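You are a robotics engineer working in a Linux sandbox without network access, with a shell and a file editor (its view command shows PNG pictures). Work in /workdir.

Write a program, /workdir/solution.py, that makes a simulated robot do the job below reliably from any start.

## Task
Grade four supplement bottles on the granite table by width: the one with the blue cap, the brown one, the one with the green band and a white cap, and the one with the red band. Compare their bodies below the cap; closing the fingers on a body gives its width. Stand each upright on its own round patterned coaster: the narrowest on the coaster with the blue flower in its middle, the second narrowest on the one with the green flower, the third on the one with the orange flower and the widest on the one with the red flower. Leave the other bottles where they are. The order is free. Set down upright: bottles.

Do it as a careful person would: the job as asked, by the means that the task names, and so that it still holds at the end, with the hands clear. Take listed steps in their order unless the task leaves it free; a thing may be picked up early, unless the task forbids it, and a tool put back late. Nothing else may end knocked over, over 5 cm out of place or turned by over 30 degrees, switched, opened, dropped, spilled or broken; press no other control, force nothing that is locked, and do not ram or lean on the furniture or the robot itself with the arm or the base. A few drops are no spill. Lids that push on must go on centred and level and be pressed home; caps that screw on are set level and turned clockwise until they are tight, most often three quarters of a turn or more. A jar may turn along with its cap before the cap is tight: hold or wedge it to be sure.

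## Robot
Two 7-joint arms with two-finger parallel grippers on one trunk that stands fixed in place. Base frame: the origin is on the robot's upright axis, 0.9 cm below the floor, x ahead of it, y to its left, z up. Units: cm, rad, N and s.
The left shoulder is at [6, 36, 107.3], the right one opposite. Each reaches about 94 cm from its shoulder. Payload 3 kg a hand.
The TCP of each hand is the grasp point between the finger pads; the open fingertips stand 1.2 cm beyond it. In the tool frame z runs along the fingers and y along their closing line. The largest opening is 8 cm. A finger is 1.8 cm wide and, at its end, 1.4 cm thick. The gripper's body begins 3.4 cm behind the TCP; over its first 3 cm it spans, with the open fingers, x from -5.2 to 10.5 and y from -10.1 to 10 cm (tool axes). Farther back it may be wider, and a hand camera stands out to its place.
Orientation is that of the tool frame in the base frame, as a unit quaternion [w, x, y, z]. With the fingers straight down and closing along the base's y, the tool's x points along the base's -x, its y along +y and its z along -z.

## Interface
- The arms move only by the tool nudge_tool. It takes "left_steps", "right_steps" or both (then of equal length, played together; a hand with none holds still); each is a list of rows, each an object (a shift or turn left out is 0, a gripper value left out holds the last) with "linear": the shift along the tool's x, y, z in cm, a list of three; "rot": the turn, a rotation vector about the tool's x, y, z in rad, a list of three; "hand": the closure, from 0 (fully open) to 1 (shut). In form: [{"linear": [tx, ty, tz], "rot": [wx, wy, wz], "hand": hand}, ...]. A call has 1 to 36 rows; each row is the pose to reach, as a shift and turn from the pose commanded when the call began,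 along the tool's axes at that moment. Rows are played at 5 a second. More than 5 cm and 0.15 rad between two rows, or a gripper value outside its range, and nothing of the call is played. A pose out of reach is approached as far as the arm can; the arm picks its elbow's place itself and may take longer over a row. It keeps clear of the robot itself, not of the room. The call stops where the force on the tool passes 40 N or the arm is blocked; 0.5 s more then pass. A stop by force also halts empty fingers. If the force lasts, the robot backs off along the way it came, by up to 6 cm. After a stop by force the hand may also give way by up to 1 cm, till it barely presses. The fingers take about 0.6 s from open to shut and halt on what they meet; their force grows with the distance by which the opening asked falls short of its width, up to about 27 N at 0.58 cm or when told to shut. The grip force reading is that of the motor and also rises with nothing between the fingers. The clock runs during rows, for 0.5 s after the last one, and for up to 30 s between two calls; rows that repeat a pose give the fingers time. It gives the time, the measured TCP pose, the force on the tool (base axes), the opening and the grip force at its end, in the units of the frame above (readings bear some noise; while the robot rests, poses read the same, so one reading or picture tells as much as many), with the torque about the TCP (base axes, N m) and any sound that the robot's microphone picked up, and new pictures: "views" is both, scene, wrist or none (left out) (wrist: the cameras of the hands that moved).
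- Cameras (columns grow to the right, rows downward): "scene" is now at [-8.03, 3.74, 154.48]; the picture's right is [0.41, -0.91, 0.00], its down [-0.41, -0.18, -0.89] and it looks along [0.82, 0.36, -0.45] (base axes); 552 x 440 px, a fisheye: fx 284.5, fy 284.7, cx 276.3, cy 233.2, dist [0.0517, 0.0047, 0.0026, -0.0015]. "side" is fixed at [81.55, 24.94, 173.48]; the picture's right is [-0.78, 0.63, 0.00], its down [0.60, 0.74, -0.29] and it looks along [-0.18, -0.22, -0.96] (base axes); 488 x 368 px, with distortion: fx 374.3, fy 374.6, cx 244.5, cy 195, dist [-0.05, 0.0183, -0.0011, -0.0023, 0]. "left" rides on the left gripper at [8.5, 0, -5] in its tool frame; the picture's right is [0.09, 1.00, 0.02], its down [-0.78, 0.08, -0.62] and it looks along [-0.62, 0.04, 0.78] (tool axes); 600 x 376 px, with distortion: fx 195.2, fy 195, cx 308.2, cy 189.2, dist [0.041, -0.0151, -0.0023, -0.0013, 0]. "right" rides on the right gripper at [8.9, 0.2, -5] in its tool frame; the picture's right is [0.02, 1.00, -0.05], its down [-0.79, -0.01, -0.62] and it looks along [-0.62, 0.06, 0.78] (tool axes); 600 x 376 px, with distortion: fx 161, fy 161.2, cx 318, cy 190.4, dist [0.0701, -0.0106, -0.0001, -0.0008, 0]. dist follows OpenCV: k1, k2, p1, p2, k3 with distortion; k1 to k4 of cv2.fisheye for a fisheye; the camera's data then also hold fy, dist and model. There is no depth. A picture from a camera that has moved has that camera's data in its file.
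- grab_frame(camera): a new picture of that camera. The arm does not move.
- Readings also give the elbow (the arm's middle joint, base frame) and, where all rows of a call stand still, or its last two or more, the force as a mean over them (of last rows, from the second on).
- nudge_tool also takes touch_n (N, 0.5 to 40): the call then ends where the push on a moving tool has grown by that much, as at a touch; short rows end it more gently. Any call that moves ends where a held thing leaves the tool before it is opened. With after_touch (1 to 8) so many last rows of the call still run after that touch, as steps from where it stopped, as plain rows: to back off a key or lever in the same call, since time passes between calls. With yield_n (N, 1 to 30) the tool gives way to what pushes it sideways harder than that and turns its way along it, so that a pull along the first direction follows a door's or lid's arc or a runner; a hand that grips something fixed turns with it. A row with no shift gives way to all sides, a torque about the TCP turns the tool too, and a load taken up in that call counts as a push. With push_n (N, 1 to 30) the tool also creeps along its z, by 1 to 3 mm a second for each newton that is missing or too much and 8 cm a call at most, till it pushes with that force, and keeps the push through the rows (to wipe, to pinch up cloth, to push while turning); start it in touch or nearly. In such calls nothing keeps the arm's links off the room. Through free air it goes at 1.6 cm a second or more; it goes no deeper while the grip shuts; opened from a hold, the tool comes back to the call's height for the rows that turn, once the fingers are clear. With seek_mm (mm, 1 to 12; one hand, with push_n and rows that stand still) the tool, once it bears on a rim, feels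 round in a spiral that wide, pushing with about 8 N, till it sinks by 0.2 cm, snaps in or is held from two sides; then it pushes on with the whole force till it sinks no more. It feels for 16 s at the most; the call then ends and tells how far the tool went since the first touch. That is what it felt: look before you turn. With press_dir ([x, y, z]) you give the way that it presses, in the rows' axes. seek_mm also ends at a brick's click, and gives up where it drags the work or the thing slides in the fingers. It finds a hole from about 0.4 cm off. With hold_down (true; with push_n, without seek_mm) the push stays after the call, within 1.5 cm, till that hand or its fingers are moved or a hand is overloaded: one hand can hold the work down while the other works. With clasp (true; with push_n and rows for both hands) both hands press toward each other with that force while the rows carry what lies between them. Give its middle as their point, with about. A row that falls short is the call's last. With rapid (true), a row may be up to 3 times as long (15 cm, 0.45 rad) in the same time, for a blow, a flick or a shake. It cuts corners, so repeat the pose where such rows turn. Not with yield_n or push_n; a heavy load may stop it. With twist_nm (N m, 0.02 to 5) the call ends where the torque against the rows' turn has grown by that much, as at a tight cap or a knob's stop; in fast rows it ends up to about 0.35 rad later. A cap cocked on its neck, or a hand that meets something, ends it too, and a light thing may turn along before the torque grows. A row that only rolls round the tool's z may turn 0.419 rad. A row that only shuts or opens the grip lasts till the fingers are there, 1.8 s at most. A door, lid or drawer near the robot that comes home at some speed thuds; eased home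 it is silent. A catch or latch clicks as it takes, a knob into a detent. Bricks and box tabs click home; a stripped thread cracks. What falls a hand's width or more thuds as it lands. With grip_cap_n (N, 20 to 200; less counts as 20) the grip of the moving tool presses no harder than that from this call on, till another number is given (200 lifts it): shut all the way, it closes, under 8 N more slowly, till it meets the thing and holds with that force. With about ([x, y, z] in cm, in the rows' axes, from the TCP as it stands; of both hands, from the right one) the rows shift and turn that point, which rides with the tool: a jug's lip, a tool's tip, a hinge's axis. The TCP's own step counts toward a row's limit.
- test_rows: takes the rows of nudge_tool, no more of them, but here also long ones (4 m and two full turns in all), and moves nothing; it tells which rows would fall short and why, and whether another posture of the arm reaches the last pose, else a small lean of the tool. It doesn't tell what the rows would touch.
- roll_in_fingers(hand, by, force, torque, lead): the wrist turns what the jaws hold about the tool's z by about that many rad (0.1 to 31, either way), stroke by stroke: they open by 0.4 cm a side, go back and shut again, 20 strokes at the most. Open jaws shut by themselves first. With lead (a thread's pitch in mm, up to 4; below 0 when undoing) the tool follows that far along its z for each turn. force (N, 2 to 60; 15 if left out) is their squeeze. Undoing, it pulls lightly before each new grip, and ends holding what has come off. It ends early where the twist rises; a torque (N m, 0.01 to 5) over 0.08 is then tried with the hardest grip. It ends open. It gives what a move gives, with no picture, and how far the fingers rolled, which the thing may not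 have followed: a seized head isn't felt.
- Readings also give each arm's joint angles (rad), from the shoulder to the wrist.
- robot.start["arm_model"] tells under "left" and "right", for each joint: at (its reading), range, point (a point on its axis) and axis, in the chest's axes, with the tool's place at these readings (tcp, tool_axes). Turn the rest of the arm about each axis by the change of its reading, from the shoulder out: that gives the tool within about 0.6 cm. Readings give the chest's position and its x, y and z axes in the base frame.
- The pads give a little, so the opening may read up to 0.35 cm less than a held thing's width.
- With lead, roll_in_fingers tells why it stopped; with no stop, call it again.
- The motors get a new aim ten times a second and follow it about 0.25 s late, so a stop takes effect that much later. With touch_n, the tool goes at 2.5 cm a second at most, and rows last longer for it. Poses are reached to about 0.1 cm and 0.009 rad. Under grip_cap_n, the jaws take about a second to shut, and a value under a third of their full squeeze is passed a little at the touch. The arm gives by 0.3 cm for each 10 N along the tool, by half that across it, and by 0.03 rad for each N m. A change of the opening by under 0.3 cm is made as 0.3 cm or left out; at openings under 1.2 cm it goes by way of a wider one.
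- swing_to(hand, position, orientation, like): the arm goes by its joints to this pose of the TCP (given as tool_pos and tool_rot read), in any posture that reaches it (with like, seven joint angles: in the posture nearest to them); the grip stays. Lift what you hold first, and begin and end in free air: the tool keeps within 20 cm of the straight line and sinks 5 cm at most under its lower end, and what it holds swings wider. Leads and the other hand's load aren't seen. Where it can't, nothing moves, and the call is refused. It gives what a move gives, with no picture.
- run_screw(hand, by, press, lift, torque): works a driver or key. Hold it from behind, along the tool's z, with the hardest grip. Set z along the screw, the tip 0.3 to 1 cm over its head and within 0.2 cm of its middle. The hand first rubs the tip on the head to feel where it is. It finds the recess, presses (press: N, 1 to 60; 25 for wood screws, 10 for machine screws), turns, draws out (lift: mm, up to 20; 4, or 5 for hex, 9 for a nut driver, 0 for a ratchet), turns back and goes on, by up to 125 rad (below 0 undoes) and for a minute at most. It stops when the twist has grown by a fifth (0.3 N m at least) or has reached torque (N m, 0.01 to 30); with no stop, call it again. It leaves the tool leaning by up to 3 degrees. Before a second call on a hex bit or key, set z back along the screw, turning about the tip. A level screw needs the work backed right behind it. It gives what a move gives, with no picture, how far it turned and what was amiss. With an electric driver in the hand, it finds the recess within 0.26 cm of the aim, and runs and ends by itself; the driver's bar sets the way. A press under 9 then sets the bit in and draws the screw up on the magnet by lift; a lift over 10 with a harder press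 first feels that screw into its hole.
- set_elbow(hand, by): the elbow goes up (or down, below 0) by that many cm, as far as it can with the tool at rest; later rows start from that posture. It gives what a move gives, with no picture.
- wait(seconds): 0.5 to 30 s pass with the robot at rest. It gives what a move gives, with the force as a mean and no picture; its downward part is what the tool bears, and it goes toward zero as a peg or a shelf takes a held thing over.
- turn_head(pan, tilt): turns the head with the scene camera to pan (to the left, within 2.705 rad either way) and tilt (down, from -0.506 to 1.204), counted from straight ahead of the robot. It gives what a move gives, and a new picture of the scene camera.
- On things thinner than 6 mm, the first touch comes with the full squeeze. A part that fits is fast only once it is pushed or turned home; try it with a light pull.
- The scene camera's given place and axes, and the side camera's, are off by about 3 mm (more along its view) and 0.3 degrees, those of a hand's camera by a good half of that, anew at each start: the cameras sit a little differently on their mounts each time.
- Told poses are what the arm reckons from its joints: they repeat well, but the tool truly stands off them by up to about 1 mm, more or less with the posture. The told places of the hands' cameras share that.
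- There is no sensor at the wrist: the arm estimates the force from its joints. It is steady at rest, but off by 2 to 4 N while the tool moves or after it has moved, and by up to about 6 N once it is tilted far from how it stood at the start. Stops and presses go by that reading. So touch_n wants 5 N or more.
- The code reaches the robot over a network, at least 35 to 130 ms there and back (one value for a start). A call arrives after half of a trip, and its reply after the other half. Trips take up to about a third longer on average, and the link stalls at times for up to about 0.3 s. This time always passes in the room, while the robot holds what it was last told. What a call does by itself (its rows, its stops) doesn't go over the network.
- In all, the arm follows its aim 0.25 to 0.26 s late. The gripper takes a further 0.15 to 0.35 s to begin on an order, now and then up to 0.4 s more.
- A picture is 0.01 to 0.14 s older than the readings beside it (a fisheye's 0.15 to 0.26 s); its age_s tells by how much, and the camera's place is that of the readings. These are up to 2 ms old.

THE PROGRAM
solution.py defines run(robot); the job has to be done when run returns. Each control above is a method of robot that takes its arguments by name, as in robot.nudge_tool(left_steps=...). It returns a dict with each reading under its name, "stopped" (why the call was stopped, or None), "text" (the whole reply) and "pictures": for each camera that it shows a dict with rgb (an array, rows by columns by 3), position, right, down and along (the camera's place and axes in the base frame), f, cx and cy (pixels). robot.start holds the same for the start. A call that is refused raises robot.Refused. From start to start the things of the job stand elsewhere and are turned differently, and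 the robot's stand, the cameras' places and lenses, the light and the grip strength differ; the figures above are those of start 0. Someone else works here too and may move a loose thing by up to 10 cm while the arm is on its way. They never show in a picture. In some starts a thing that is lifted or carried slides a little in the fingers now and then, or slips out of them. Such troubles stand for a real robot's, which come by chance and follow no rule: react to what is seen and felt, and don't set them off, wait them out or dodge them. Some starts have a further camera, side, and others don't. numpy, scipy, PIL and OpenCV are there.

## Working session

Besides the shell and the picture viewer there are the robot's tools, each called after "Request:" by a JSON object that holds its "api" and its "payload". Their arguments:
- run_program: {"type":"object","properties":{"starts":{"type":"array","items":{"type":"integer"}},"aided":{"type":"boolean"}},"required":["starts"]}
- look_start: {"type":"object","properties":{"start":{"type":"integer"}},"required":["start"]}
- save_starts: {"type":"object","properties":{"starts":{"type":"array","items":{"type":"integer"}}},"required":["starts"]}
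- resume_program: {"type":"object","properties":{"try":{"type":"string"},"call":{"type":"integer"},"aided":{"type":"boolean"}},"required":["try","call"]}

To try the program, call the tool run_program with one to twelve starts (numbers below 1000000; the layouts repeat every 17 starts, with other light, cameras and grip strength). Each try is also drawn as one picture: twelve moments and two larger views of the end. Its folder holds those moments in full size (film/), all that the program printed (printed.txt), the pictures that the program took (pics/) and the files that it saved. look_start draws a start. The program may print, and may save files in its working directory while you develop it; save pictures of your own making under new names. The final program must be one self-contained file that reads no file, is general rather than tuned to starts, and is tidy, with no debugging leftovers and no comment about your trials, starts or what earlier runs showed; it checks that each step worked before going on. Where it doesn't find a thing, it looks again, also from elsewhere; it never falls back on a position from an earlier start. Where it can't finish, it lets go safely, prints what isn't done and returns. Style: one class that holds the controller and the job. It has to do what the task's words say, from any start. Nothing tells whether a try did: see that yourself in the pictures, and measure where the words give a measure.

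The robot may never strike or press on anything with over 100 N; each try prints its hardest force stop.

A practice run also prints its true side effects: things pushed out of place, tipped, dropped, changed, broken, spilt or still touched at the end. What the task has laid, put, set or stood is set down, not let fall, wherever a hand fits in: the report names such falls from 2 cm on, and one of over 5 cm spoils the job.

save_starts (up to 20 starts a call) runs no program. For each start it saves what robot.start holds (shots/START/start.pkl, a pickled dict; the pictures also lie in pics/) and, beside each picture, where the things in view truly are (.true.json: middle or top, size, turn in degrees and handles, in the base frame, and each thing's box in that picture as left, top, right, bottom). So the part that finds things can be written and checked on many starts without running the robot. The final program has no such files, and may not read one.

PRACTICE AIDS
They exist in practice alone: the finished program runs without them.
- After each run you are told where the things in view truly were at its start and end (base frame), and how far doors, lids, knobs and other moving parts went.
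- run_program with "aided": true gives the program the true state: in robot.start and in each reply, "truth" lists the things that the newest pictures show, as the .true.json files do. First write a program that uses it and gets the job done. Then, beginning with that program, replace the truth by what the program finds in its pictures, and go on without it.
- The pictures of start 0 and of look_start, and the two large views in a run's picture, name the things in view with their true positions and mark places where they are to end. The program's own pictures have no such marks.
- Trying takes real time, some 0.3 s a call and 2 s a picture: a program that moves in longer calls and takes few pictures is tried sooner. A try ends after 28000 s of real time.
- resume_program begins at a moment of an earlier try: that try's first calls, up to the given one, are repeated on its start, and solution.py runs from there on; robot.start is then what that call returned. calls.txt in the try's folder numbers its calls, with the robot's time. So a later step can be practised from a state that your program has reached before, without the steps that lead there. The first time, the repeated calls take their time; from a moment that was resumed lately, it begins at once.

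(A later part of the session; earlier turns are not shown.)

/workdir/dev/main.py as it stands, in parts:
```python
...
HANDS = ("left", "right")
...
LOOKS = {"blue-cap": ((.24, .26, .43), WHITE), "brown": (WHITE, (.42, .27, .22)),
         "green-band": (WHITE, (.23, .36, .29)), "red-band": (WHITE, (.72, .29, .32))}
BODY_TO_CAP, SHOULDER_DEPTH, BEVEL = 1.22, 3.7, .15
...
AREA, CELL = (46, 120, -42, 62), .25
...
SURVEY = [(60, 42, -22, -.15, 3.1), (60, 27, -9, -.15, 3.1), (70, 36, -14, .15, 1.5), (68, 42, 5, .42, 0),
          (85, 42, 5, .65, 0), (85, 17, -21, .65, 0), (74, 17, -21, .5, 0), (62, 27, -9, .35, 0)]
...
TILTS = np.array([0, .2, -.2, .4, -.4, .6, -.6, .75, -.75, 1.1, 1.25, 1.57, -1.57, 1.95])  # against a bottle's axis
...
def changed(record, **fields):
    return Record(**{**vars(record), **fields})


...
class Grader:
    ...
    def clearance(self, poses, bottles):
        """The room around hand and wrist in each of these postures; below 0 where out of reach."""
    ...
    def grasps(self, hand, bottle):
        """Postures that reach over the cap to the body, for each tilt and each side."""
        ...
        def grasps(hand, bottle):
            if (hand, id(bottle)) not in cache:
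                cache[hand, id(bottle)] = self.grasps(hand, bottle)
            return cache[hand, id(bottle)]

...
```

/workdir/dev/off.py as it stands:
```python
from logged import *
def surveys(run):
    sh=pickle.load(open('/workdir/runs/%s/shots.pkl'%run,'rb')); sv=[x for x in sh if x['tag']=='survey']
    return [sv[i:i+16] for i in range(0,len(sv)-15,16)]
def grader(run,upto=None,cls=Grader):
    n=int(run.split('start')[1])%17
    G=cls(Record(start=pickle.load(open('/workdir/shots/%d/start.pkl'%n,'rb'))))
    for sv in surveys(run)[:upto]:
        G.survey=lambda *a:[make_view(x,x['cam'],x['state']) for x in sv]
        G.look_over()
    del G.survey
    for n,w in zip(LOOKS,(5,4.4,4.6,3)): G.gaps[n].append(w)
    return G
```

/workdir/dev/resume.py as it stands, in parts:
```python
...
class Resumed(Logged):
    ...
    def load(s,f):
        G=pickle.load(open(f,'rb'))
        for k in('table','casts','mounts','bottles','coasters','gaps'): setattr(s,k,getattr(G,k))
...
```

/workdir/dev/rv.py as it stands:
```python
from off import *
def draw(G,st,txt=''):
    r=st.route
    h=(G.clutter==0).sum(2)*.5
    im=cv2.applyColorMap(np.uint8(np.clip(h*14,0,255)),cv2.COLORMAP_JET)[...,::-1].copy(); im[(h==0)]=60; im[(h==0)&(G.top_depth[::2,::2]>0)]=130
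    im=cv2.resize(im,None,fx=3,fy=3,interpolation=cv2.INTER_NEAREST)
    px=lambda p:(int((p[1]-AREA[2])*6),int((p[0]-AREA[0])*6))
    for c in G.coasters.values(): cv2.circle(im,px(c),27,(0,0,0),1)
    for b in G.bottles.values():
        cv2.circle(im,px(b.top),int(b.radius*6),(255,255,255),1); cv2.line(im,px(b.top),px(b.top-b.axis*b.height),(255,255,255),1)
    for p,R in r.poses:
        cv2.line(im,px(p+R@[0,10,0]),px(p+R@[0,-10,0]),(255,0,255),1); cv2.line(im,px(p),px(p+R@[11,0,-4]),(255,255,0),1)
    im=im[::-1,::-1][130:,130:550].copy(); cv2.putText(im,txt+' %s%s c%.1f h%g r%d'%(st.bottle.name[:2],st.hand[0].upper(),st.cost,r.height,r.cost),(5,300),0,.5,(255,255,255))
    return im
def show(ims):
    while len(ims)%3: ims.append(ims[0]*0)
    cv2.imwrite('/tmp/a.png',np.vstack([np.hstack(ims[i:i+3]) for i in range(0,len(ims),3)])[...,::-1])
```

```bash
cd /workdir/dev && cat > t20.py <<'EOF'
from rv import *
G=pickle.load(open('G/n118.pkl','rb')); G.failed=[]; b=G.bottles['green-band']
print([(t['name'],t['centre'],t['size']) for t in G.truth if 'coaster' not in t['name']])
G.bottles['green-band']=b=changed(b,top=np.array([91,13,b.top[2]]))
for h in HANDS:
    g=G.grasps(h,b); r=G.clearance(g,[]).reshape(len(TILTS),-1); print(h,g.ok.reshape(len(TILTS),-1).sum(1),r.max(1))
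st=Record(route=Record(poses=[],height=0,cost=0),bottle=b,hand='x',cost=0)
h=(G.clutter==0).sum(2)*.5
im=cv2.applyColorMap(np.uint8(np.clip(h*14,0,255)),cv2.COLORMAP_JET).copy(); im[(h==0)]=60; im[(h==0)&(G.top_depth[::2,::2]>0)]=130
im=cv2.resize(im,None,fx=4,fy=4,interpolation=cv2.INTER_NEAREST)
px=lambda p:(int((p[1]-AREA[2])*8),int((p[0]-AREA[0])*8))
for t in G.truth: cv2.circle(im,px(t['centre']),18,(0,0,0),1)
for x in G.bottles.values(): cv2.circle(im,px(x.top),int(x.radius*8),(255,255,255),1)
cv2.imwrite('/tmp/a.png',im[::-1,::-1])
EOF
python t20.py; grep -h MOVED /workdir/runs/*/log.txt | cut -c1-130
```

```text
[('biotin bottle', [64.3, 7.5, 79.7], [3.2, 3.2, 8.0]), ('fish oil bottle', [60.4, 2.0, 80.5], [4.6, 4.6, 9.5]), ('magnesium bottle', [82.2, 9.2, 80.4], [4.8, 4.8, 9.4]), ('zinc bottle', [70.8, -6.9, 81.7], [5.2, 5.2, 11.2]), ('lozenge box', [90.0, 22.1, 78.0], [5.8, 9.5, 4.6]), ('calcium bottle', [100.0, 27.5, 82.0], [6.2, 6.2, 12.5]), ('toy duck', [98.6, 39.3, 79.0], [6.3, 5.1, 6.5]), ('vitamin c bottle', [104.5, 15.7, 82.0], [6.6, 6.6, 12.5]), ('blue goblet', [101.5, 67.4, 85.5], [9.3, 9.3, 19.5]), ('fiber powder bottle', [113.7, 7.9, 85.2], [10.8, 7.6, 19.0])]
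left [0 0 0 0 0 5 8 5 9 6 2 0 0 0] [-1. -1. -1. -1. -1.  0.  0.  0.  0.  0.  0. -1. -1. -1.]
right [0 0 0 0 0 0 0 0 0 0 0 0 0 0] [-1. -1. -1. -1. -1. -1. -1. -1. -1. -1. -1. -1. -1. -1.]
64 t104 MOVED go:green-band magnesium bottle [63.7, -1.7, 80.2] [61.0, -12.5, 77.9] 90
64 t99 MOVED go:green-band magnesium bottle [62.4, -7.4, 80.5] [59.3, -20.0, 78.2] 90
66 t101 MOVED survey magnesium bottle [59.1, -19.9, 78.2] [57.9, -19.6, 78.1] 90
135 t231 MOVED go:green-band magnesium bottle [63.6, -1.7, 80.2] [62.5, -2.5, 80.4] 4
136 t231 MOVED go:green-band magnesium bottle [62.5, -2.5, 80.4] [59.0, -5.1, 80.6] 34
137 t233 MOVED survey magnesium bottle [59.0, -5.1, 80.6] [62.9, -2.5, 77.9] 90
112 t188 MOVED go:green-band magnesium bottle [65.4, 3.3, 81.1] [65.8, 5.2, 81.2] 3
113 t188 MOVED go:green-band magnesium bottle [65.8, 5.2, 81.2] [66.3, 7.6, 81.2] 2
114 t190 MOVED survey magnesium bottle [66.3, 7.6, 81.2] [66.5, 8.5, 81.1] 0
136 t225 MOVED go:green-band magnesium bottle [66.3, -0.7, 80.8] [66.2, -0.2, 78.5] 90
28 t45 MOVED go:green-band magnesium bottle [65.4, 8.3, 80.6] [66.8, 9.7, 80.7] 4
29 t45 MOVED go:green-band magnesium bottle [66.8, 9.7, 80.7] [69.1, 11.9, 80.8] 6
184 t349 MOVED go:green-band magnesium bottle [80.0, 14.0, 79.3] [80.8, 14.7, 79.3] 90
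220 t423 MOVED go:green-band magnesium bottle [80.8, 14.7, 79.3] [81.3, 15.2, 79.3] 90
221 t425 MOVED go:green-band magnesium bottle [81.3, 15.2, 79.3] [80.0, 13.9, 79.3] 90
257 t496 MOVED go:green-band magnesium bottle [79.9, 13.9, 79.3] [79.4, 13.5, 79.3] 90
311 t604 MOVED go:green-band magnesium bottle [79.2, 13.2, 79.3] [79.9, 13.9, 79.3] 90
133 t256 MOVED go:green-band magnesium bottle [66.8, -6.0, 79.3] [67.1, -6.6, 79.3] 90
105 t174 MOVED go:green-band magnesium bottle [75.0, 13.0, 80.2] [70.7, 15.0, 80.3] 2
106 t174 MOVED go:green-band magnesium bottle [70.7, 15.0, 80.3] [69.3, 15.7, 80.2] 0
107 t176 MOVED survey magnesium bottle [69.3, 15.7, 80.2] [66.3, 17.0, 80.2] 0
```

View /tmp/a.png

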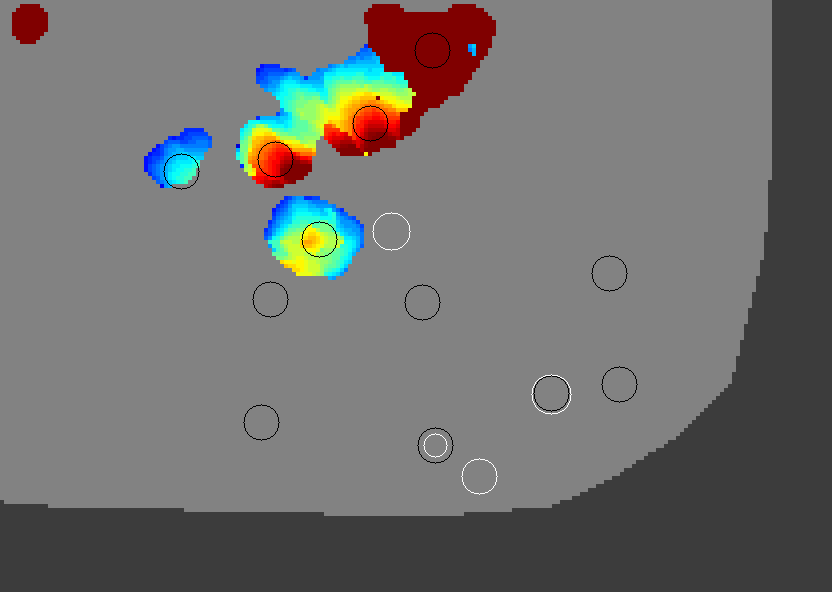

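```bash
cd /workdir && cp dev/main.py solution.py && awk 'length>120' solution.py | wc -l; python -m pyflakes solution.py 2>&1 | head; grep -nE "open\(|pickle|truth|imwrite|start [0-9]" solution.py; sed -n '/def next_step/,/# ---.* handling/p' solution.py; sed -n '/def carry/,$p' solution.py
```

```text
0
python3.13: No module named pyflakes
    def next_step(self, unsure, goals):
        """The first step of the cheapest plan that gauges the unsure bottles or else takes bottles to their goals.

        The search runs over layouts, which give for each bottle the number of its site. Only first steps are routed.
        """
        spots, cache = self.free_spots(), {}
        sites = {name: self.sites(bottle, spots, goals.get(name)) for name, bottle in self.bottles.items()}
        home = {name: len(sites[name]) - 1 for name in goals}

        def grasps(hand, bottle):
            if (hand, id(bottle)) not in cache:
                cache[hand, id(bottle)] = self.grasps(hand, bottle)
            return cache[hand, id(bottle)]

        def steps_to(layout, name, site):
            bottle, to = sites[name][layout[name]], sites[name][site]
            others = [sites[other][k] for other, k in layout.items() if other != name]
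            return sorted((self.best_step(hand, bottle, to, others, grasps) for hand in HANDS), key=lambda s: s.cost)

        def consider(cost, layout, first):
            if cost < np.inf:
                heapq.heappush(queue, (cost, next(order), layout, first))

        queue, order, visited = [], itertools.count(), []
        consider(0, dict.fromkeys(sites, 0), None)
        while queue:
            cost, _, layout, first = heapq.heappop(queue)
            if layout in visited:
                continue
            if first and first.to is not first.bottle and not first.route:
                first.route = self.route(first)
                if first.route:
                    consider(cost + first.route.cost / 20, layout, first)
                continue
            if layout is None or not unsure and home.items() <= layout.items():
                return first
            visited.append(layout)
            if unsure:
                steps = [steps_to(layout, name, layout[name])[0] for name in unsure]
                steps.sort(key=lambda step: (step.hand, step.cost))
                consider(cost + sum(step.cost for step in steps) / 2, None, first or steps[0])
            for name, now in layout.items():
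                for site in range(1, len(sites[name])):
                    for step in steps_to(layout, name, site) if now not in (site, home.get(name)) else ():
                        extra = EXTRA_CARRY * max(1, len(self.gaps[name])) * (site != home.get(name))
                        consider(cost + step.cost + extra, {**layout, name: site}, first or step)

    def route(self, step):
        """The poses that carry the bottle low, clear and far from the table's edge, with their height and cost."""
        (start, rot), end = step.take, step.put[0]
        others = [bottle for bottle in self.bottles.values() if bottle is not step.bottle]
        shares = np.linspace(0, 1, 25)
        line, rots = forward(self.arms[step.hand], np.linspace(*step.joints, len(shares)))[2:]
        if step.bottle.axis[2] == 1:
            rots = np.array([lean(turned @ rot[2]).T @ turned for turned in rots])
        load = (bottle_points(step.bottle) - start) @ rot @ rots.transpose(0, 2, 1)
        line[:, 2] = self.table - load[..., 2].min(1)
        across = unit(np.cross(UP, end - start) + [1e-6, 0, 0])
        paths = np.array([line + np.outer(np.interp(shares, [0, .25, .75, 1], [0, *bends, 0]), across)
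                          for bends in itertools.product(range(-16, 17, 4), repeat=2)])
        length = np.linalg.norm(np.diff(paths, axis=1), axis=2).sum(1)
        inland = self.read_map(self.top_depth, paths, CELL)
        brink = np.maximum(0, min(9, *inland[0, [0, -1]]) - inland.min(1))
        wanted = np.interp(shares, [0, .15, .85, 1], [0, 2.2, 2.2, 0])
        best, least = None, np.inf
        for height in CARRY_HEIGHTS:
            risk = 12 * (height - CARRY_HEIGHTS[0])
            if least < risk:
                break
            lifted = paths + height * UP
            poses = self.postures(step.hand, np.concatenate(lifted), np.tile(rots, (len(paths), 1, 1)))
            room = np.minimum(self.clearance(poses, others).reshape(len(paths), -1),
                              self.room_at(lifted[:, :, None] + load, others).min(2))
            cost = (risk + length - length.min() + 3 * brink ** 2
                    + 25 * np.maximum(0, wanted - room).max(1) ** 2 + 10 * np.maximum(0, 3 - room).mean(1))
            cost[(room < wanted / 7).any(1)] = np.inf
            if cost.min() < least:
                least = cost.min()
                best = Record(poses=list(zip(lifted[cost.argmin()], rots))[::6], height=height, cost=least)
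        return best

    # ------------------------------------------------------------ handling
    def carry(self, step):
        """Carry the gripped bottle and set it down; tell whether that was at its place."""
        hand, route, foot = step.hand, step.route, np.r_[step.to.top[:2], bottle_points(step.to)[:, 2].min()]
        body, sag = self.grip(hand, 1), 0

        def follow(poses):
            nonlocal sag
            for pos, rot in poses:
                arrived = self.move({hand: (pos + sag * UP, rot)}, 1.5)
                if arrived and not sag and step.bottle.cap < self.gap(hand) < body - .3:
                    sag = 2  # it has slid and hangs lower, by its cap
                    arrived = self.move({hand: (pos + sag * UP, rot)}, 1.5)
                if not arrived or self.gap(hand) < step.bottle.cap:
                    return False
            return True

        there = follow(route.poses)
        load = changed(step.to, top=step.to.top + route.poses[-1][0] - step.put[0])
        if there and foot[2] > self.table + .5 and not self.sees_coaster(hand, foot, load):
            there = False
            follow(route.poses[-2::-1])
        if self.grip(hand, 1) > step.bottle.cap:
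            self.set_down(hand, route.height + sag - (foot[2] - self.table if there else 0))
        return there and self.gap(hand) > step.bottle.cap

    def perform(self, step):
        """Grip the bottle, gauge it, move it if it is to be moved, and let go; tell whether all went as planned."""
        hand, bottle = step.hand, step.bottle
        if not self.approach(step):
            return False
        gap = self.grip(hand, 1, GAUGE_FORCE)
        done = 2 * bottle.cap + .1 < gap < 2 * bottle.radius + .6 and (step.to is bottle or self.carry(step))
        self.grip(hand, 0)
        pos, rot = self.pose(hand)
        self.move({hand: (pos + 9 * UP, rot)}, 1.5)
        if not (done and self.sees_bottle(hand, step.to)):
            return False
        self.bottles[bottle.name] = step.to
        self.gaps[bottle.name].append(gap)
        return True

    # ------------------------------------------------------------ the job

    def width(self, name):
        return np.median(self.gaps[name])

    def unsure(self):
        """The bottles that have not been gauged, or too seldom to tell them from one of nearly their width."""
        return [name for name in LOOKS if not self.gaps[name]] or [
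            name for name in LOOKS if len(self.gaps[name]) < 3
            and any(abs(self.width(name) - self.width(other)) < .08 for other in LOOKS if other != name)]

    def goals(self):
        """The coaster of each bottle that does not stand on its own yet."""
        goals = {name: self.coasters[flower] for name, flower in zip(sorted(LOOKS, key=self.width), FLOWERS)}
        return {name: middle for name, middle in goals.items()
                if np.linalg.norm(self.bottles[name].top - self.bottles[name].height * UP - middle) > 1.3}

    def finished(self):
        return not (self.unsure() or self.goals())

    def grade(self):
        """Work step by step. The job counts as done only when a fresh look finds nothing left to do."""
        self.look_over()
        barred = 0
        for _ in range(40):
            step = self.next_step(self.unsure(), {} if self.unsure() else self.goals())
            barred = 0 if step else barred + 1
            if barred == len(ROUNDS):
                raise RuntimeError("no hand can get at the bottles that are left")
            if barred:
                self.look_over(ROUNDS[barred:])  # seen from elsewhere, the way may prove free
            elif not self.perform(step):
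                self.failed += step.joints
                self.look_over()
            elif self.finished():
                self.look_over()
            if self.finished():
                return
        raise RuntimeError("too many steps went wrong")

    def let_go(self):
        """Set down whatever is held, and take both hands clear."""
        for hand in HANDS:
            if 1 < self.gap(hand) < 7:
                self.set_down(hand, self.pose(hand)[0][2] - self.table - 4)
            self.grip(hand, 0)
            self.rise(hand)

    def work(self):
        try:
            self.grade()
        except (RuntimeError, ValueError, cv2.error, self.robot.Refused) as trouble:
            left = LOOKS if self.unsure() else self.goals() or LOOKS
            print(f"Not done: {trouble}. Bottles not seen on their coasters: {', '.join(left)}.")
            self.let_go()
        else:
            for name, flower in zip(sorted(LOOKS, key=self.width), FLOWERS):
                print(f"The {name} bottle, {self.width(name):.2f} cm in the fingers, stands on the {flower} flower.")


def run(robot):
    Grader(robot).work()
```

Request:
{"api": "run_program", "payload": {"starts": [206,207,208,209,210,211,212,213]}}

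```text
start 206: the program ran to its end; ended at 295 s after 181 calls; force stops 0; side effects: none; picture: runs/015_start206/film.png
truly, at the start (base frame, cm): biotin bottle middle [69.6, 19.4, 80.8], turned -56.0 degrees; tile coaster middle [66.2, 40.9, 77.6], turned 174.0 degrees; fish oil bottle middle [64.8, 11.3, 81.6], turned 156.0 degrees; tile coaster middle [78.6, 42.3, 77.6], turned 33.0 degrees; magnesium bottle middle [64.1, 24.6, 81.5], turned -121.0 degrees; tile coaster middle [73.1, 2.0, 77.6], turned -64.0 degrees; zinc bottle middle [76.4, 10.8, 82.8], turned -146.0 degrees; tile coaster middle [85.6, 1.1, 77.6], turned 125.0 degrees; laminated placemat middle [88.9, -0.6, 77.0], turned -11.0 degrees; laminated placemat middle [72.4, 59.4, 77.0], turned -88.0 degrees
truly, at the end (base frame, cm): biotin bottle middle [66.3, 40.9, 81.9], turned -36.0 degrees; tile coaster middle [66.2, 40.9, 77.6], turned 174.0 degrees; fish oil bottle middle [78.5, 42.2, 82.7], turned 175.0 degrees; tile coaster middle [78.6, 42.3, 77.6], turned 33.0 degrees; magnesium bottle middle [73.2, 2.0, 82.6], turned -131.0 degrees; tile coaster middle [73.2, 2.0, 77.6], turned -64.0 degrees; zinc bottle middle [85.5, 1.2, 83.5], turned -145.0 degrees; tile coaster middle [85.7, 1.0, 77.6], turned 125.0 degrees; lozenge box middle [86.5, 31.3, 79.0], turned 144.0 degrees; laminated placemat middle [88.9, -0.6, 77.0], turned -11.0 degrees; calcium bottle middle [92.7, 43.8, 83.1], turned 178.0 degrees; laminated placemat middle [72.4, 59.4, 77.0], turned -88.0 degrees; paper napkin middle [74.9, 58.9, 77.2], its own corners [[79.9, 69.8, 77.2], [64.0, 63.9, 77.2], [70.0, 47.9, 77.2], [85.9, 53.9, 77.2]], 100% lying open; vitamin c bottle middle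 [100.3, 34.4, 83.1], turned -139.0 degrees
The red-band bottle, 2.98 cm in the fingers, stands on the blue flower.
The brown bottle, 4.39 cm in the fingers, stands on the green flower.
The green-band bottle, 4.58 cm in the fingers, stands on the orange flower.
The blue-cap bottle, 4.97 cm in the fingers, stands on the red flower.

start 207: the program ran to its end; ended at 344 s after 210 calls; force stops 0; side effects: none; picture: runs/015_start207/film.png
truly, at the start (base frame, cm): biotin bottle middle [87.2, 6.7, 79.3], turned -52.0 degrees; tile coaster middle [69.1, 33.8, 76.1], turned 177.0 degrees; fish oil bottle middle [62.1, 8.6, 80.1], turned -115.0 degrees; tile coaster middle [81.4, 31.9, 76.1], turned -80.0 degrees; magnesium bottle middle [70.6, 19.2, 80.0], turned 170.0 degrees; tile coaster middle [74.3, -15.5, 76.1], turned 55.0 degrees; zinc bottle middle [75.2, -2.0, 81.3], turned 127.0 degrees; tile coaster middle [86.7, -11.3, 76.1], turned -102.0 degrees
truly, at the end (base frame, cm): biotin bottle middle [69.0, 34.0, 80.4], turned 68.0 degrees; tile coaster middle [69.1, 33.8, 76.1], turned 177.0 degrees; fish oil bottle middle [81.3, 31.9, 81.2], turned -95.0 degrees; tile coaster middle [81.4, 31.9, 76.1], turned -80.0 degrees; magnesium bottle middle [74.3, -15.5, 81.1], turned 157.0 degrees; tile coaster middle [74.3, -15.5, 76.1], turned 55.0 degrees; zinc bottle middle [86.8, -11.2, 82.0], turned 117.0 degrees; tile coaster middle [86.7, -11.3, 76.1], turned -102.0 degrees; laminated placemat middle [78.3, 49.4, 75.5], turned -94.0 degrees; laminated placemat middle [90.1, -13.0, 75.5], turned -1.0 degrees; lozenge box middle [91.7, 20.6, 77.6], turned 176.0 degrees; paper napkin middle [80.8, 48.6, 75.8], its own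 corners [[87.0, 58.9, 75.8], [70.5, 54.9, 75.8], [74.5, 38.4, 75.8], [91.0, 42.3, 75.8]], 100% lying open; calcium bottle middle [97.8, 32.6, 81.6], turned -174.0 degrees; vitamin c bottle middle [99.1, 19.4, 81.6], turned -174.0 degrees
The red-band bottle, 3.00 cm in the fingers, stands on the blue flower.
The brown bottle, 4.41 cm in the fingers, stands on the green flower.
The green-band bottle, 4.58 cm in the fingers, stands on the orange flower.
The blue-cap bottle, 4.97 cm in the fingers, stands on the red flower.

start 208: the program ran to its end; ended at 357 s after 213 calls; force stops 0; side effects: none; picture: runs/015_start208/film.png
truly, at the start (base frame, cm): biotin bottle middle [70.4, 24.0, 80.3], turned 127.0 degrees; tile coaster middle [66.1, 39.4, 77.1], turned -156.0 degrees; fish oil bottle middle [64.5, 14.3, 81.1], turned 7.0 degrees; tile coaster middle [77.6, 42.0, 77.1], turned 151.0 degrees; magnesium bottle middle [62.0, 22.5, 81.0], turned -89.0 degrees; tile coaster middle [75.9, 0.2, 77.1], turned -138.0 degrees; zinc bottle middle [92.9, 13.2, 82.3], turned -97.0 degrees; tile coaster middle [89.0, 3.4, 77.1], turned 51.0 degrees; laminated placemat middle [72.2, 58.5, 76.5], turned -85.0 degrees; paper napkin middle [74.7, 58.1, 76.7], its own corners [[79.3, 69.2, 76.7], [63.6, 62.7, 76.7], [70.1, 47.0, 76.7], [85.8, 53.6, 76.7]], 100% lying open
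truly, at the end (base frame, cm): biotin bottle middle [66.2, 39.3, 81.4], turned 137.0 degrees; tile coaster middle [66.1, 39.4, 77.1], turned -156.0 degrees; fish oil bottle middle [77.6, 42.1, 82.2], turned 37.0 degrees; tile coaster middle [77.6, 42.0, 77.1], turned 151.0 degrees; magnesium bottle middle [76.2, 0.2, 82.1], turned 169.0 degrees; tile coaster middle [75.9, 0.2, 77.1], turned -138.0 degrees; zinc bottle middle [88.9, 3.6, 83.0], turned -107.0 degrees; tile coaster middle [89.0, 3.4, 77.1], turned 51.0 degrees; lozenge box middle [86.9, 30.8, 79.2], turned -32.0 degrees; vitamin c bottle middle [97.2, 26.8, 82.6], turned -148.0 degrees; laminated placemat middle [92.2, 2.2, 76.5], turned 0.0 degrees; laminated placemat middle [72.2, 58.5, 76.5], turned -85.0 degrees; paper napkin middle [74.7, 58.1, 76.7], its own corners [[79.3, 69.2, 76.7], [63.6, 62.7, 76.7], [70.1, 47.0, 76.7], [85.8, 53.6, 76.7]], 100% lying open; calcium bottle middle [97.8, 42.4, 82.6], turned -163.0 degrees
The red-band bottle, 3.01 cm in the fingers, stands on the blue flower.
The brown bottle, 4.40 cm in the fingers, stands on the green flower.
The green-band bottle, 4.57 cm in the fingers, stands on the orange flower.
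The blue-cap bottle, 4.96 cm in the fingers, stands on the red flower.

start 209: the program ran to its end; ended at 295 s after 179 calls; force stops 0; side effects: none; picture: runs/015_start209/film.png
truly, at the start (base frame, cm): biotin bottle middle [67.9, 21.2, 80.4], turned -52.0 degrees; tile coaster middle [66.8, 36.2, 77.1], turned -51.0 degrees; fish oil bottle middle [75.4, 16.5, 81.2], turned 47.0 degrees; tile coaster middle [79.9, 35.8, 77.1], turned -40.0 degrees; magnesium bottle middle [65.4, 3.3, 81.1], turned 83.0 degrees; tile coaster middle [77.4, -9.3, 77.1], turned -19.0 degrees; zinc bottle middle [80.4, 4.2, 82.4], turned -176.0 degrees; tile coaster middle [90.4, -5.2, 77.1], turned 91.0 degrees; laminated placemat middle [73.1, 53.2, 76.6], turned -86.0 degrees; paper napkin middle [75.6, 52.8, 76.8], its own corners [[80.3, 63.9, 76.8], [64.5, 57.4, 76.8], [71.0, 41.7, 76.8], [86.7, 48.2, 76.8]], 100% lying open; lozenge box middle [91.0, 24.1, 78.8], turned 123.0 degrees; calcium bottle middle [94.9, 39.6, 82.7], turned -166.0 degrees
truly, at the end (base frame, cm): biotin bottle middle [66.9, 36.3, 81.5], turned -32.0 degrees; tile coaster middle [66.8, 36.2, 77.1], turned -51.0 degrees; fish oil bottle middle [80.0, 35.7, 82.3], turned 107.0 degrees; tile coaster middle [79.9, 35.8, 77.1], turned -40.0 degrees; magnesium bottle middle [77.5, -9.4, 82.2], turned 63.0 degrees; tile coaster middle [77.4, -9.3, 77.1], turned -19.0 degrees; zinc bottle middle [90.3, -5.3, 83.1], turned 173.0 degrees; tile coaster middle [90.4, -5.2, 77.1], turned 91.0 degrees; lozenge box middle [91.0, 24.1, 78.8], turned 123.0 degrees; laminated placemat middle [73.1, 53.2, 76.6], turned -86.0 degrees; paper napkin middle [75.6, 52.8, 76.8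], its own corners [[80.3, 63.9, 76.8], [64.5, 57.4, 76.8], [71.0, 41.7, 76.8], [86.7, 48.2, 76.8]], 100% lying open; calcium bottle middle [94.9, 39.6, 82.7], turned -166.0 degrees; laminated placemat middle [93.0, -6.1, 76.6], turned 2.0 degrees; vitamin c bottle middle [100.2, 29.1, 82.7], turned -167.0 degrees
The red-band bottle, 3.03 cm in the fingers, stands on the blue flower.
The brown bottle, 4.41 cm in the fingers, stands on the green flower.
The green-band bottle, 4.59 cm in the fingers, stands on the orange flower.
The blue-cap bottle, 4.96 cm in the fingers, stands on the red flower.

start 210: the program ran to its end; ended at 467 s after 260 calls; force stops 0; side effects: none; picture: runs/015_start210/film.png
truly, at the start (base frame, cm): biotin bottle middle [70.1, 1.3, 80.3], turned -111.0 degrees; tile coaster middle [73.6, 25.4, 77.0], turned -52.0 degrees; fish oil bottle middle [84.2, 6.6, 81.1], turned -5.0 degrees; tile coaster middle [85.8, 23.3, 77.0], turned 3.0 degrees; magnesium bottle middle [69.5, 9.0, 81.0], turned -142.0 degrees; tile coaster middle [78.5, -22.6, 77.0], turned 132.0 degrees; zinc bottle middle [88.0, -9.1, 82.3], turned 110.0 degrees; tile coaster middle [92.8, -20.6, 77.0], turned -45.0 degrees; laminated placemat middle [95.5, -20.9, 76.5], turned 2.0 degrees; laminated placemat middle [83.0, 42.0, 76.5], turned -93.0 degrees; paper napkin middle [85.5, 41.3, 76.7], its own corners [[91.5, 51.7, 76.7], [75.1, 47.2, 76.7], [79.5, 30.8, 76.7], [95.9, 35.3, 76.7]], 100% lying open
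truly, at the end (base frame, cm): biotin bottle middle [73.7, 25.4, 81.4], turned -91.0 degrees; tile coaster middle [73.6, 25.4, 77.0], turned -52.0 degrees; fish oil bottle middle [85.8, 23.3, 82.1], turned 5.0 degrees; tile coaster middle [85.8, 23.3, 77.0], turned 3.0 degrees; magnesium bottle middle [78.4, -22.9, 82.1], turned 166.0 degrees; tile coaster middle [78.5, -22.6, 77.0], turned 132.0 degrees; zinc bottle middle [92.8, -20.7, 83.0], turned 100.0 degrees; tile coaster middle [92.8, -20.6, 77.0], turned -45.0 degrees; laminated placemat middle [83.0, 42.0, 76.5], turned -93.0 degrees; paper napkin middle [85.5, 41.3, 76.7], its own corners [[91.5, 51.7, 76.7], [75.1, 47.2, 76.7], [79.5, 30.8, 76.7], [95.9, 35.3, 76.7]], 100% lying open; lozenge box middle [94.9, 10.5, 81.1], turned 158.0 degrees; calcium bottle middle [100.8, 24.2, 82.5], turned -139.0 degrees
The red-band bottle, 3.00 cm in the fingers, stands on the blue flower.
The brown bottle, 4.39 cm in the fingers, stands on the green flower.
The green-band bottle, 4.62 cm in the fingers, stands on the orange flower.
The blue-cap bottle, 4.98 cm in the fingers, stands on the red flower.

start 211: the program ran to its end; ended at 268 s after 179 calls; force stops 0; side effects: none; picture: runs/015_start211/film.png
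truly, at the start (base frame, cm): biotin bottle middle [70.0, 10.4, 80.1], turned 58.0 degrees; tile coaster middle [71.9, 26.5, 76.8], turned 7.0 degrees; fish oil bottle middle [80.7, 8.7, 80.8], turned 20.0 degrees; tile coaster middle [83.9, 26.2, 76.8], turned 117.0 degrees; magnesium bottle middle [66.4, -1.3, 80.7], turned 114.0 degrees; tile coaster middle [79.1, -19.7, 76.8], turned 168.0 degrees; zinc bottle middle [81.3, -8.9, 82.0], turned -24.0 degrees; tile coaster middle [92.9, -17.9, 76.8], turned -179.0 degrees; laminated placemat middle [79.8, 44.0, 76.2], turned -90.0 degrees; paper napkin middle [82.3, 43.4, 76.5], its own corners [[87.7, 54.2, 76.5], [71.6, 48.8, 76.5], [76.9, 32.7, 76.5], [93.1, 38.0, 76.5]], 100% lying open
truly, at the end (base frame, cm): biotin bottle middle [72.0, 26.6, 81.1], turned 68.0 degrees; tile coaster middle [71.9, 26.5, 76.8], turned 7.0 degrees; fish oil bottle middle [84.0, 26.2, 81.9], turned 50.0 degrees; tile coaster middle [83.9, 26.2, 76.8], turned 117.0 degrees; magnesium bottle middle [79.2, -19.8, 81.8], turned 94.0 degrees; tile coaster middle [79.1, -19.7, 76.8], turned 168.0 degrees; zinc bottle middle [92.8, -18.1, 82.7], turned -24.0 degrees; tile coaster middle [92.9, -17.9, 76.8], turned -179.0 degrees; laminated placemat middle [79.8, 44.0, 76.2], turned -90.0 degrees; paper napkin middle [82.3, 43.4, 76.5], its own corners [[87.7, 54.2, 76.5], [71.6, 48.8, 76.5], [76.9, 32.7, 76.5], [93.1, 38.0, 76.5]], 100% lying open; lozenge box middle [95.9, 19.0, 78.5], turned 178.0 degrees
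The red-band bottle, 3.03 cm in the fingers, stands on the blue flower.
The brown bottle, 4.39 cm in the fingers, stands on the green flower.
The green-band bottle, 4.59 cm in the fingers, stands on the orange flower.
The blue-cap bottle, 4.96 cm in the fingers, stands on the red flower.

start 212: the program ran to its end; ended at 308 s after 186 calls; force stops 0; side effects: none; picture: runs/015_start212/film.png
truly, at the start (base frame, cm): biotin bottle middle [76.2, 8.6, 79.5], turned -166.0 degrees; tile coaster middle [66.4, 26.8, 76.3], turned 65.0 degrees; fish oil bottle middle [63.0, 10.0, 80.3], turned 164.0 degrees; tile coaster middle [79.9, 24.5, 76.3], turned -2.0 degrees; magnesium bottle middle [63.7, -1.7, 80.2], turned 169.0 degrees; tile coaster middle [73.6, -18.4, 76.3], turned -57.0 degrees; zinc bottle middle [78.4, -5.3, 81.5], turned -132.0 degrees; tile coaster middle [86.2, -15.0, 76.3], turned 159.0 degrees; laminated placemat middle [75.4, 42.9, 75.7], turned -92.0 degrees; paper napkin middle [77.8, 42.2, 75.9], its own corners [[83.7, 52.7, 75.9], [67.3, 48.0, 75.9], [72.0, 31.7, 75.9], [88.3, 36.3, 75.9]], 100% lying open
truly, at the end (base frame, cm): biotin bottle middle [66.5, 26.8, 80.6], turned -146.0 degrees; tile coaster middle [66.5, 26.8, 76.3], turned 65.0 degrees; fish oil bottle middle [79.9, 24.3, 81.4], turned 164.0 degrees; tile coaster middle [79.9, 24.5, 76.3], turned -2.0 degrees; magnesium bottle middle [73.6, -18.5, 81.3], turned 149.0 degrees; tile coaster middle [73.6, -18.4, 76.3], turned -57.0 degrees; zinc bottle middle [86.2, -15.0, 82.2], turned -142.0 degrees; tile coaster middle [86.2, -15.0, 76.3], turned 159.0 degrees; laminated placemat middle [75.4, 42.9, 75.7], turned -92.0 degrees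; paper napkin middle [77.8, 42.2, 75.9], its own corners [[83.7, 52.7, 75.9], [67.3, 48.0, 75.9], [72.0, 31.7, 75.9], [88.3, 36.3, 75.9]], 100% lying open; lozenge box middle [88.2, 11.9, 77.7], turned 147.0 degrees; laminated placemat middle [90.1, -16.8, 75.7], turned -1.0 degrees; calcium bottle middle [96.4, 29.0, 81.8], turned 168.0 degrees; vitamin c bottle middle [97.5, 16.2, 81.8], turned -173.0 degrees
The red-band bottle, 3.02 cm in the fingers, stands on the blue flower.
The brown bottle, 4.41 cm in the fingers, stands on the green flower.
The green-band bottle, 4.61 cm in the fingers, stands on the orange flower.
The blue-cap bottle, 4.98 cm in the fingers, stands on the red flower.

start 213: the program ran to its end; ended at 290 s after 182 calls; force stops 0; side effects: none; picture: runs/015_start213/film.png
truly, at the start (base frame, cm): biotin bottle middle [77.6, 5.5, 79.8], turned 176.0 degrees; tile coaster middle [67.2, 23.0, 76.5], turned 32.0 degrees; fish oil bottle middle [65.8, 9.8, 80.5], turned 175.0 degrees; tile coaster middle [81.7, 22.0, 76.5], turned 162.0 degrees; magnesium bottle middle [62.4, -7.4, 80.5], turned -173.0 degrees; tile coaster middle [74.9, -26.3, 76.5], turned -132.0 degrees; zinc bottle middle [75.6, -11.7, 81.7], turned -6.0 degrees; tile coaster middle [85.3, -20.4, 76.5], turned 56.0 degrees; laminated placemat middle [77.8, 39.5, 76.0], turned -94.0 degrees; laminated placemat middle [89.7, -21.4, 76.0], turned 8.0 degrees; paper napkin middle [80.2, 38.8, 76.2], its own corners [[86.5, 49.0, 76.2], [70.0, 45.0, 76.2], [74.0, 28.5, 76.2], [90.5, 32.5, 76.2]], 100% lying open; lozenge box middle [91.7, 13.4, 77.9], turned 174.0 degrees; calcium bottle middle [98.3, 25.9, 82.0], turned -148.0 degrees
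truly, at the end (base frame, cm): biotin bottle middle [67.4, 23.1, 80.9], turned -134.0 degrees; tile coaster middle [67.2, 23.0, 76.5], turned 32.0 degrees; fish oil bottle middle [81.6, 22.1, 81.6], turned -171.0 degrees; tile coaster middle [81.7, 22.0, 76.5], turned 162.0 degrees; magnesium bottle middle [74.9, -26.1, 81.5], turned 168.0 degrees; tile coaster middle [74.9, -26.3, 76.5], turned -132.0 degrees; zinc bottle middle [85.1, -20.4, 82.4], turned -16.0 degrees; tile coaster middle [85.3, -20.4, 76.5], turned 56.0 degrees; laminated placemat middle [77.8, 39.5, 76.0], turned -94.0 degrees; paper napkin middle [80.2, 38.8, 76.2], its own corners [[86.5, 49.0, 76.2], [70.0, 45.0, 76.2], [74.0, 28.5, 76.2], [90.5, 32.5, 76.2]], 100% lying open; laminated placemat middle [89.7, -21.4, 76.0], turned 8.0 degrees; lozenge box middle [91.7, 13.4, 77.9], turned 174.0 degrees; calcium bottle middle [98.3, 25.9, 82.0], turned -148.0 degrees
The red-band bottle, 3.01 cm in the fingers, stands on the blue flower.
The brown bottle, 4.39 cm in the fingers, stands on the green flower.
The green-band bottle, 4.59 cm in the fingers, stands on the orange flower.
The blue-cap bottle, 4.97 cm in the fingers, stands on the red flower.
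```

```bash
cd /workdir && cat > dev/seq.sh <<'EOF'
for d in "$@"; do echo "$d: $(awk '{printf "%s", ($4=="nudge_tool")?"n":($4=="grab_frame")?"G":"S"}' $d/calls.txt | sed -E 's/GG((nS*GG){7})/ [SURVEY] /g; s/S+nGnG/ |/g')"; done
EOF
bash dev/seq.sh runs/015_* runs/013_*; ls runs/015_start210/pics/*.png | wc -l; ls runs/015_start210/pics/*.png | xargs -n1 basename | tr '\n' ' '
```

```text
runs/015_start206: SS [SURVEY]  |nnnnGn |nnnnGn |nnnnGn |nnnnGn |nnnnnnnnGnnnnnnGn |nnnnnnnnGnnnnGn |nnnnnnnnGnnnnGn |nnnnnnnnGnnnnnnGnSS [SURVEY] 
runs/015_start207: SS [SURVEY]  |nnnnGnSnGnSS [SURVEY]  |nnnnGn |nnnnGn |nnnnGn |nnnnnnnnGnnnnnnGn |nnnnnnnnGnnnnnGn |nnnnnnnnGnnnnGn |nnnnnnnnGnnnnGnSS [SURVEY] 
runs/015_start208: SS [SURVEY]  |nnnnGn |nnnnGn |nnnnGn |nnnnGn |nnnnnnnnGnnnnGn |nnnnnnnnGnnnnGn |nnnnnnnnGnnnnnnGn |nSS [SURVEY]  |nnnnnnnnGnnnnnnGnSS [SURVEY] 
runs/015_start209: SS [SURVEY]  |nnnnGn |nnnnGn |nnnnGn |nnnnGn |nnnnnnnnGnnnnnnGn |nnnnnnnnGnnnnGn |nnnnnnnnGnnnnGn |nnnnnnnnGnnnnGnSS [SURVEY] 
runs/015_start210: SS [SURVEY]  |nnnnGnSnGnSS [SURVEY]  |nnnnnnnnnnnnnGn |nnnnGnSS [SURVEY]  |nnnnGn |nnnnGn |nnnnnnnnGnnnnGn |nnnnnnnnGnnnnnnGn |nnnnnnnnGnnnnnGn |nnnnnnnnGnnnnGnSS [SURVEY] 
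runs/015_start211: SS [SURVEY]  |nnnnGn |nnnnGn |nnnnGn |nnnnGn |nnnnnnnnGnnnnnnGn |nnnnnnnnGnnnnGn |nnnnnnnnGnnnnGn |nnnnnnnnGnnnnGnSS [SURVEY] 
runs/015_start212: SS [SURVEY]  |nnnnGn |nnnnGn |nnnnGn |nnnnGn |nnnnnnnnGnnnnGn |nnnnnnnnGnnnnnnGn |nnnnnnnnGnnnnnnGn |nnnnnnnnGnnnnnnGnSS [SURVEY] 
runs/015_start213: SS [SURVEY]  |nnnnGn |nnnnGn |nnnnGn |nnnnGn |nnnnnnnnGnnnnnnGn |nnnnnnnnGnnnnnGn |nnnnnnnnGnnnnGn |nnnnnnnnGnnnnGnSS [SURVEY] 
runs/013_start200: SS [SURVEY]  |nnnnGn |nnnnGn |nnnnGn |nnnnGn |nnnnnnnnGnnnnGn |nnnnnnnnGnnnnGn |nnnnnnnnnGnnnnnGn |nnnnnnnnGnnnnnnGnSS [SURVEY] 
runs/013_start201: SS [SURVEY]  |nnnnGn |nnnnGn |nnnnGn |nnnnGn |nnnnnnnnGnnnnGn |nnnnnnnnGnnnnnnGn |nnnnnnnnGnnnnGn |nnnnnnnnGnnnnGnSS [SURVEY] 
runs/013_start202: SS [SURVEY]  |nnnnGn |nnnnGn |nnnnGn |nnnnGn |nnnnnnnnGnnnnnnGn |nnnnnnnnGnnnnnnGn |nnnnnnnnGnnnnGn |nnnnnnnnGnnnnnnGnSS [SURVEY] 
runs/013_start203: SS [SURVEY]  |nnnnGn |nnnnGn |nnnnGn |nnnnGn |nnnnnnnnGnnnnGn |nnnnnnnnGnnnnGn |nnnnnnnnGnnnnnnGn |nnnnnnnnGnnnnnnGnSS [SURVEY] 
runs/013_start204: SS [SURVEY]  |nnnnGn |nnnnGn |nnnnGn |nnnnGn |nnnnnnnnGnnnnnnGn |nnnnnnnnnGnnnnnGn |nnnnnnnnGnnnnnnGn |nnnnnnnnGnnnnGnSS [SURVEY] 
runs/013_start205: SS [SURVEY]  |nnnnGn |nnnnGn |nnnnGn |nnnnGn |nnnnnnnnGnnnnnnGn |nnnnnnnnGnnnnnGn |nnnnnnnnGnnnnnnGn |nnnnnnnnGnnnnGnSS [SURVEY] 
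100
000_left.png 000_right.png 000_scene.png 000_side.png 003_left.png 004_right.png 007_left.png 008_right.png 010_left.png 011_right.png 014_left.png 015_right.png 017_left.png 018_right.png 021_left.png 022_right.png 024_left.png 025_right.png 027_left.png 028_right.png 033_left.png 036_left.png 042_left.png 047_left.png 053_left.png 054_right.png 056_left.png 057_right.png 060_left.png 061_right.png 063_left.png 064_right.png 067_left.png 068_right.png 071_left.png 072_right.png 074_left.png 075_right.png 077_left.png 078_right.png 083_right.png 085_right.png 102_right.png 108_left.png 111_left.png 117_left.png 121_left.png 122_right.png 125_left.png 126_right.png 128_left.png 129_right.png 131_left.png 132_right.png 135_left.png 136_right.png 138_left.png 139_right.png 141_left.png 142_right.png 144_left.png 145_right.png 150_left.png 153_left.png 158_left.png 164_right.png 166_right.png 172_right.png 178_left.png 180_left.png 190_left.png 195_left.png 201_right.png 203_right.png 213_right.png 221_right.png 226_left.png 228_left.png 238_left.png 245_left.png 250_right.png 253_right.png 262_right.png 268_right.png 272_left.png 273_right.png 275_left.png 276_right.png 278_left.png 279_right.png 281_left.png 282_right.png 285_left.png 286_right.png 288_left.png 289_right.png 291_left.png 292_right.png 294_left.png 295_right.png 
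```

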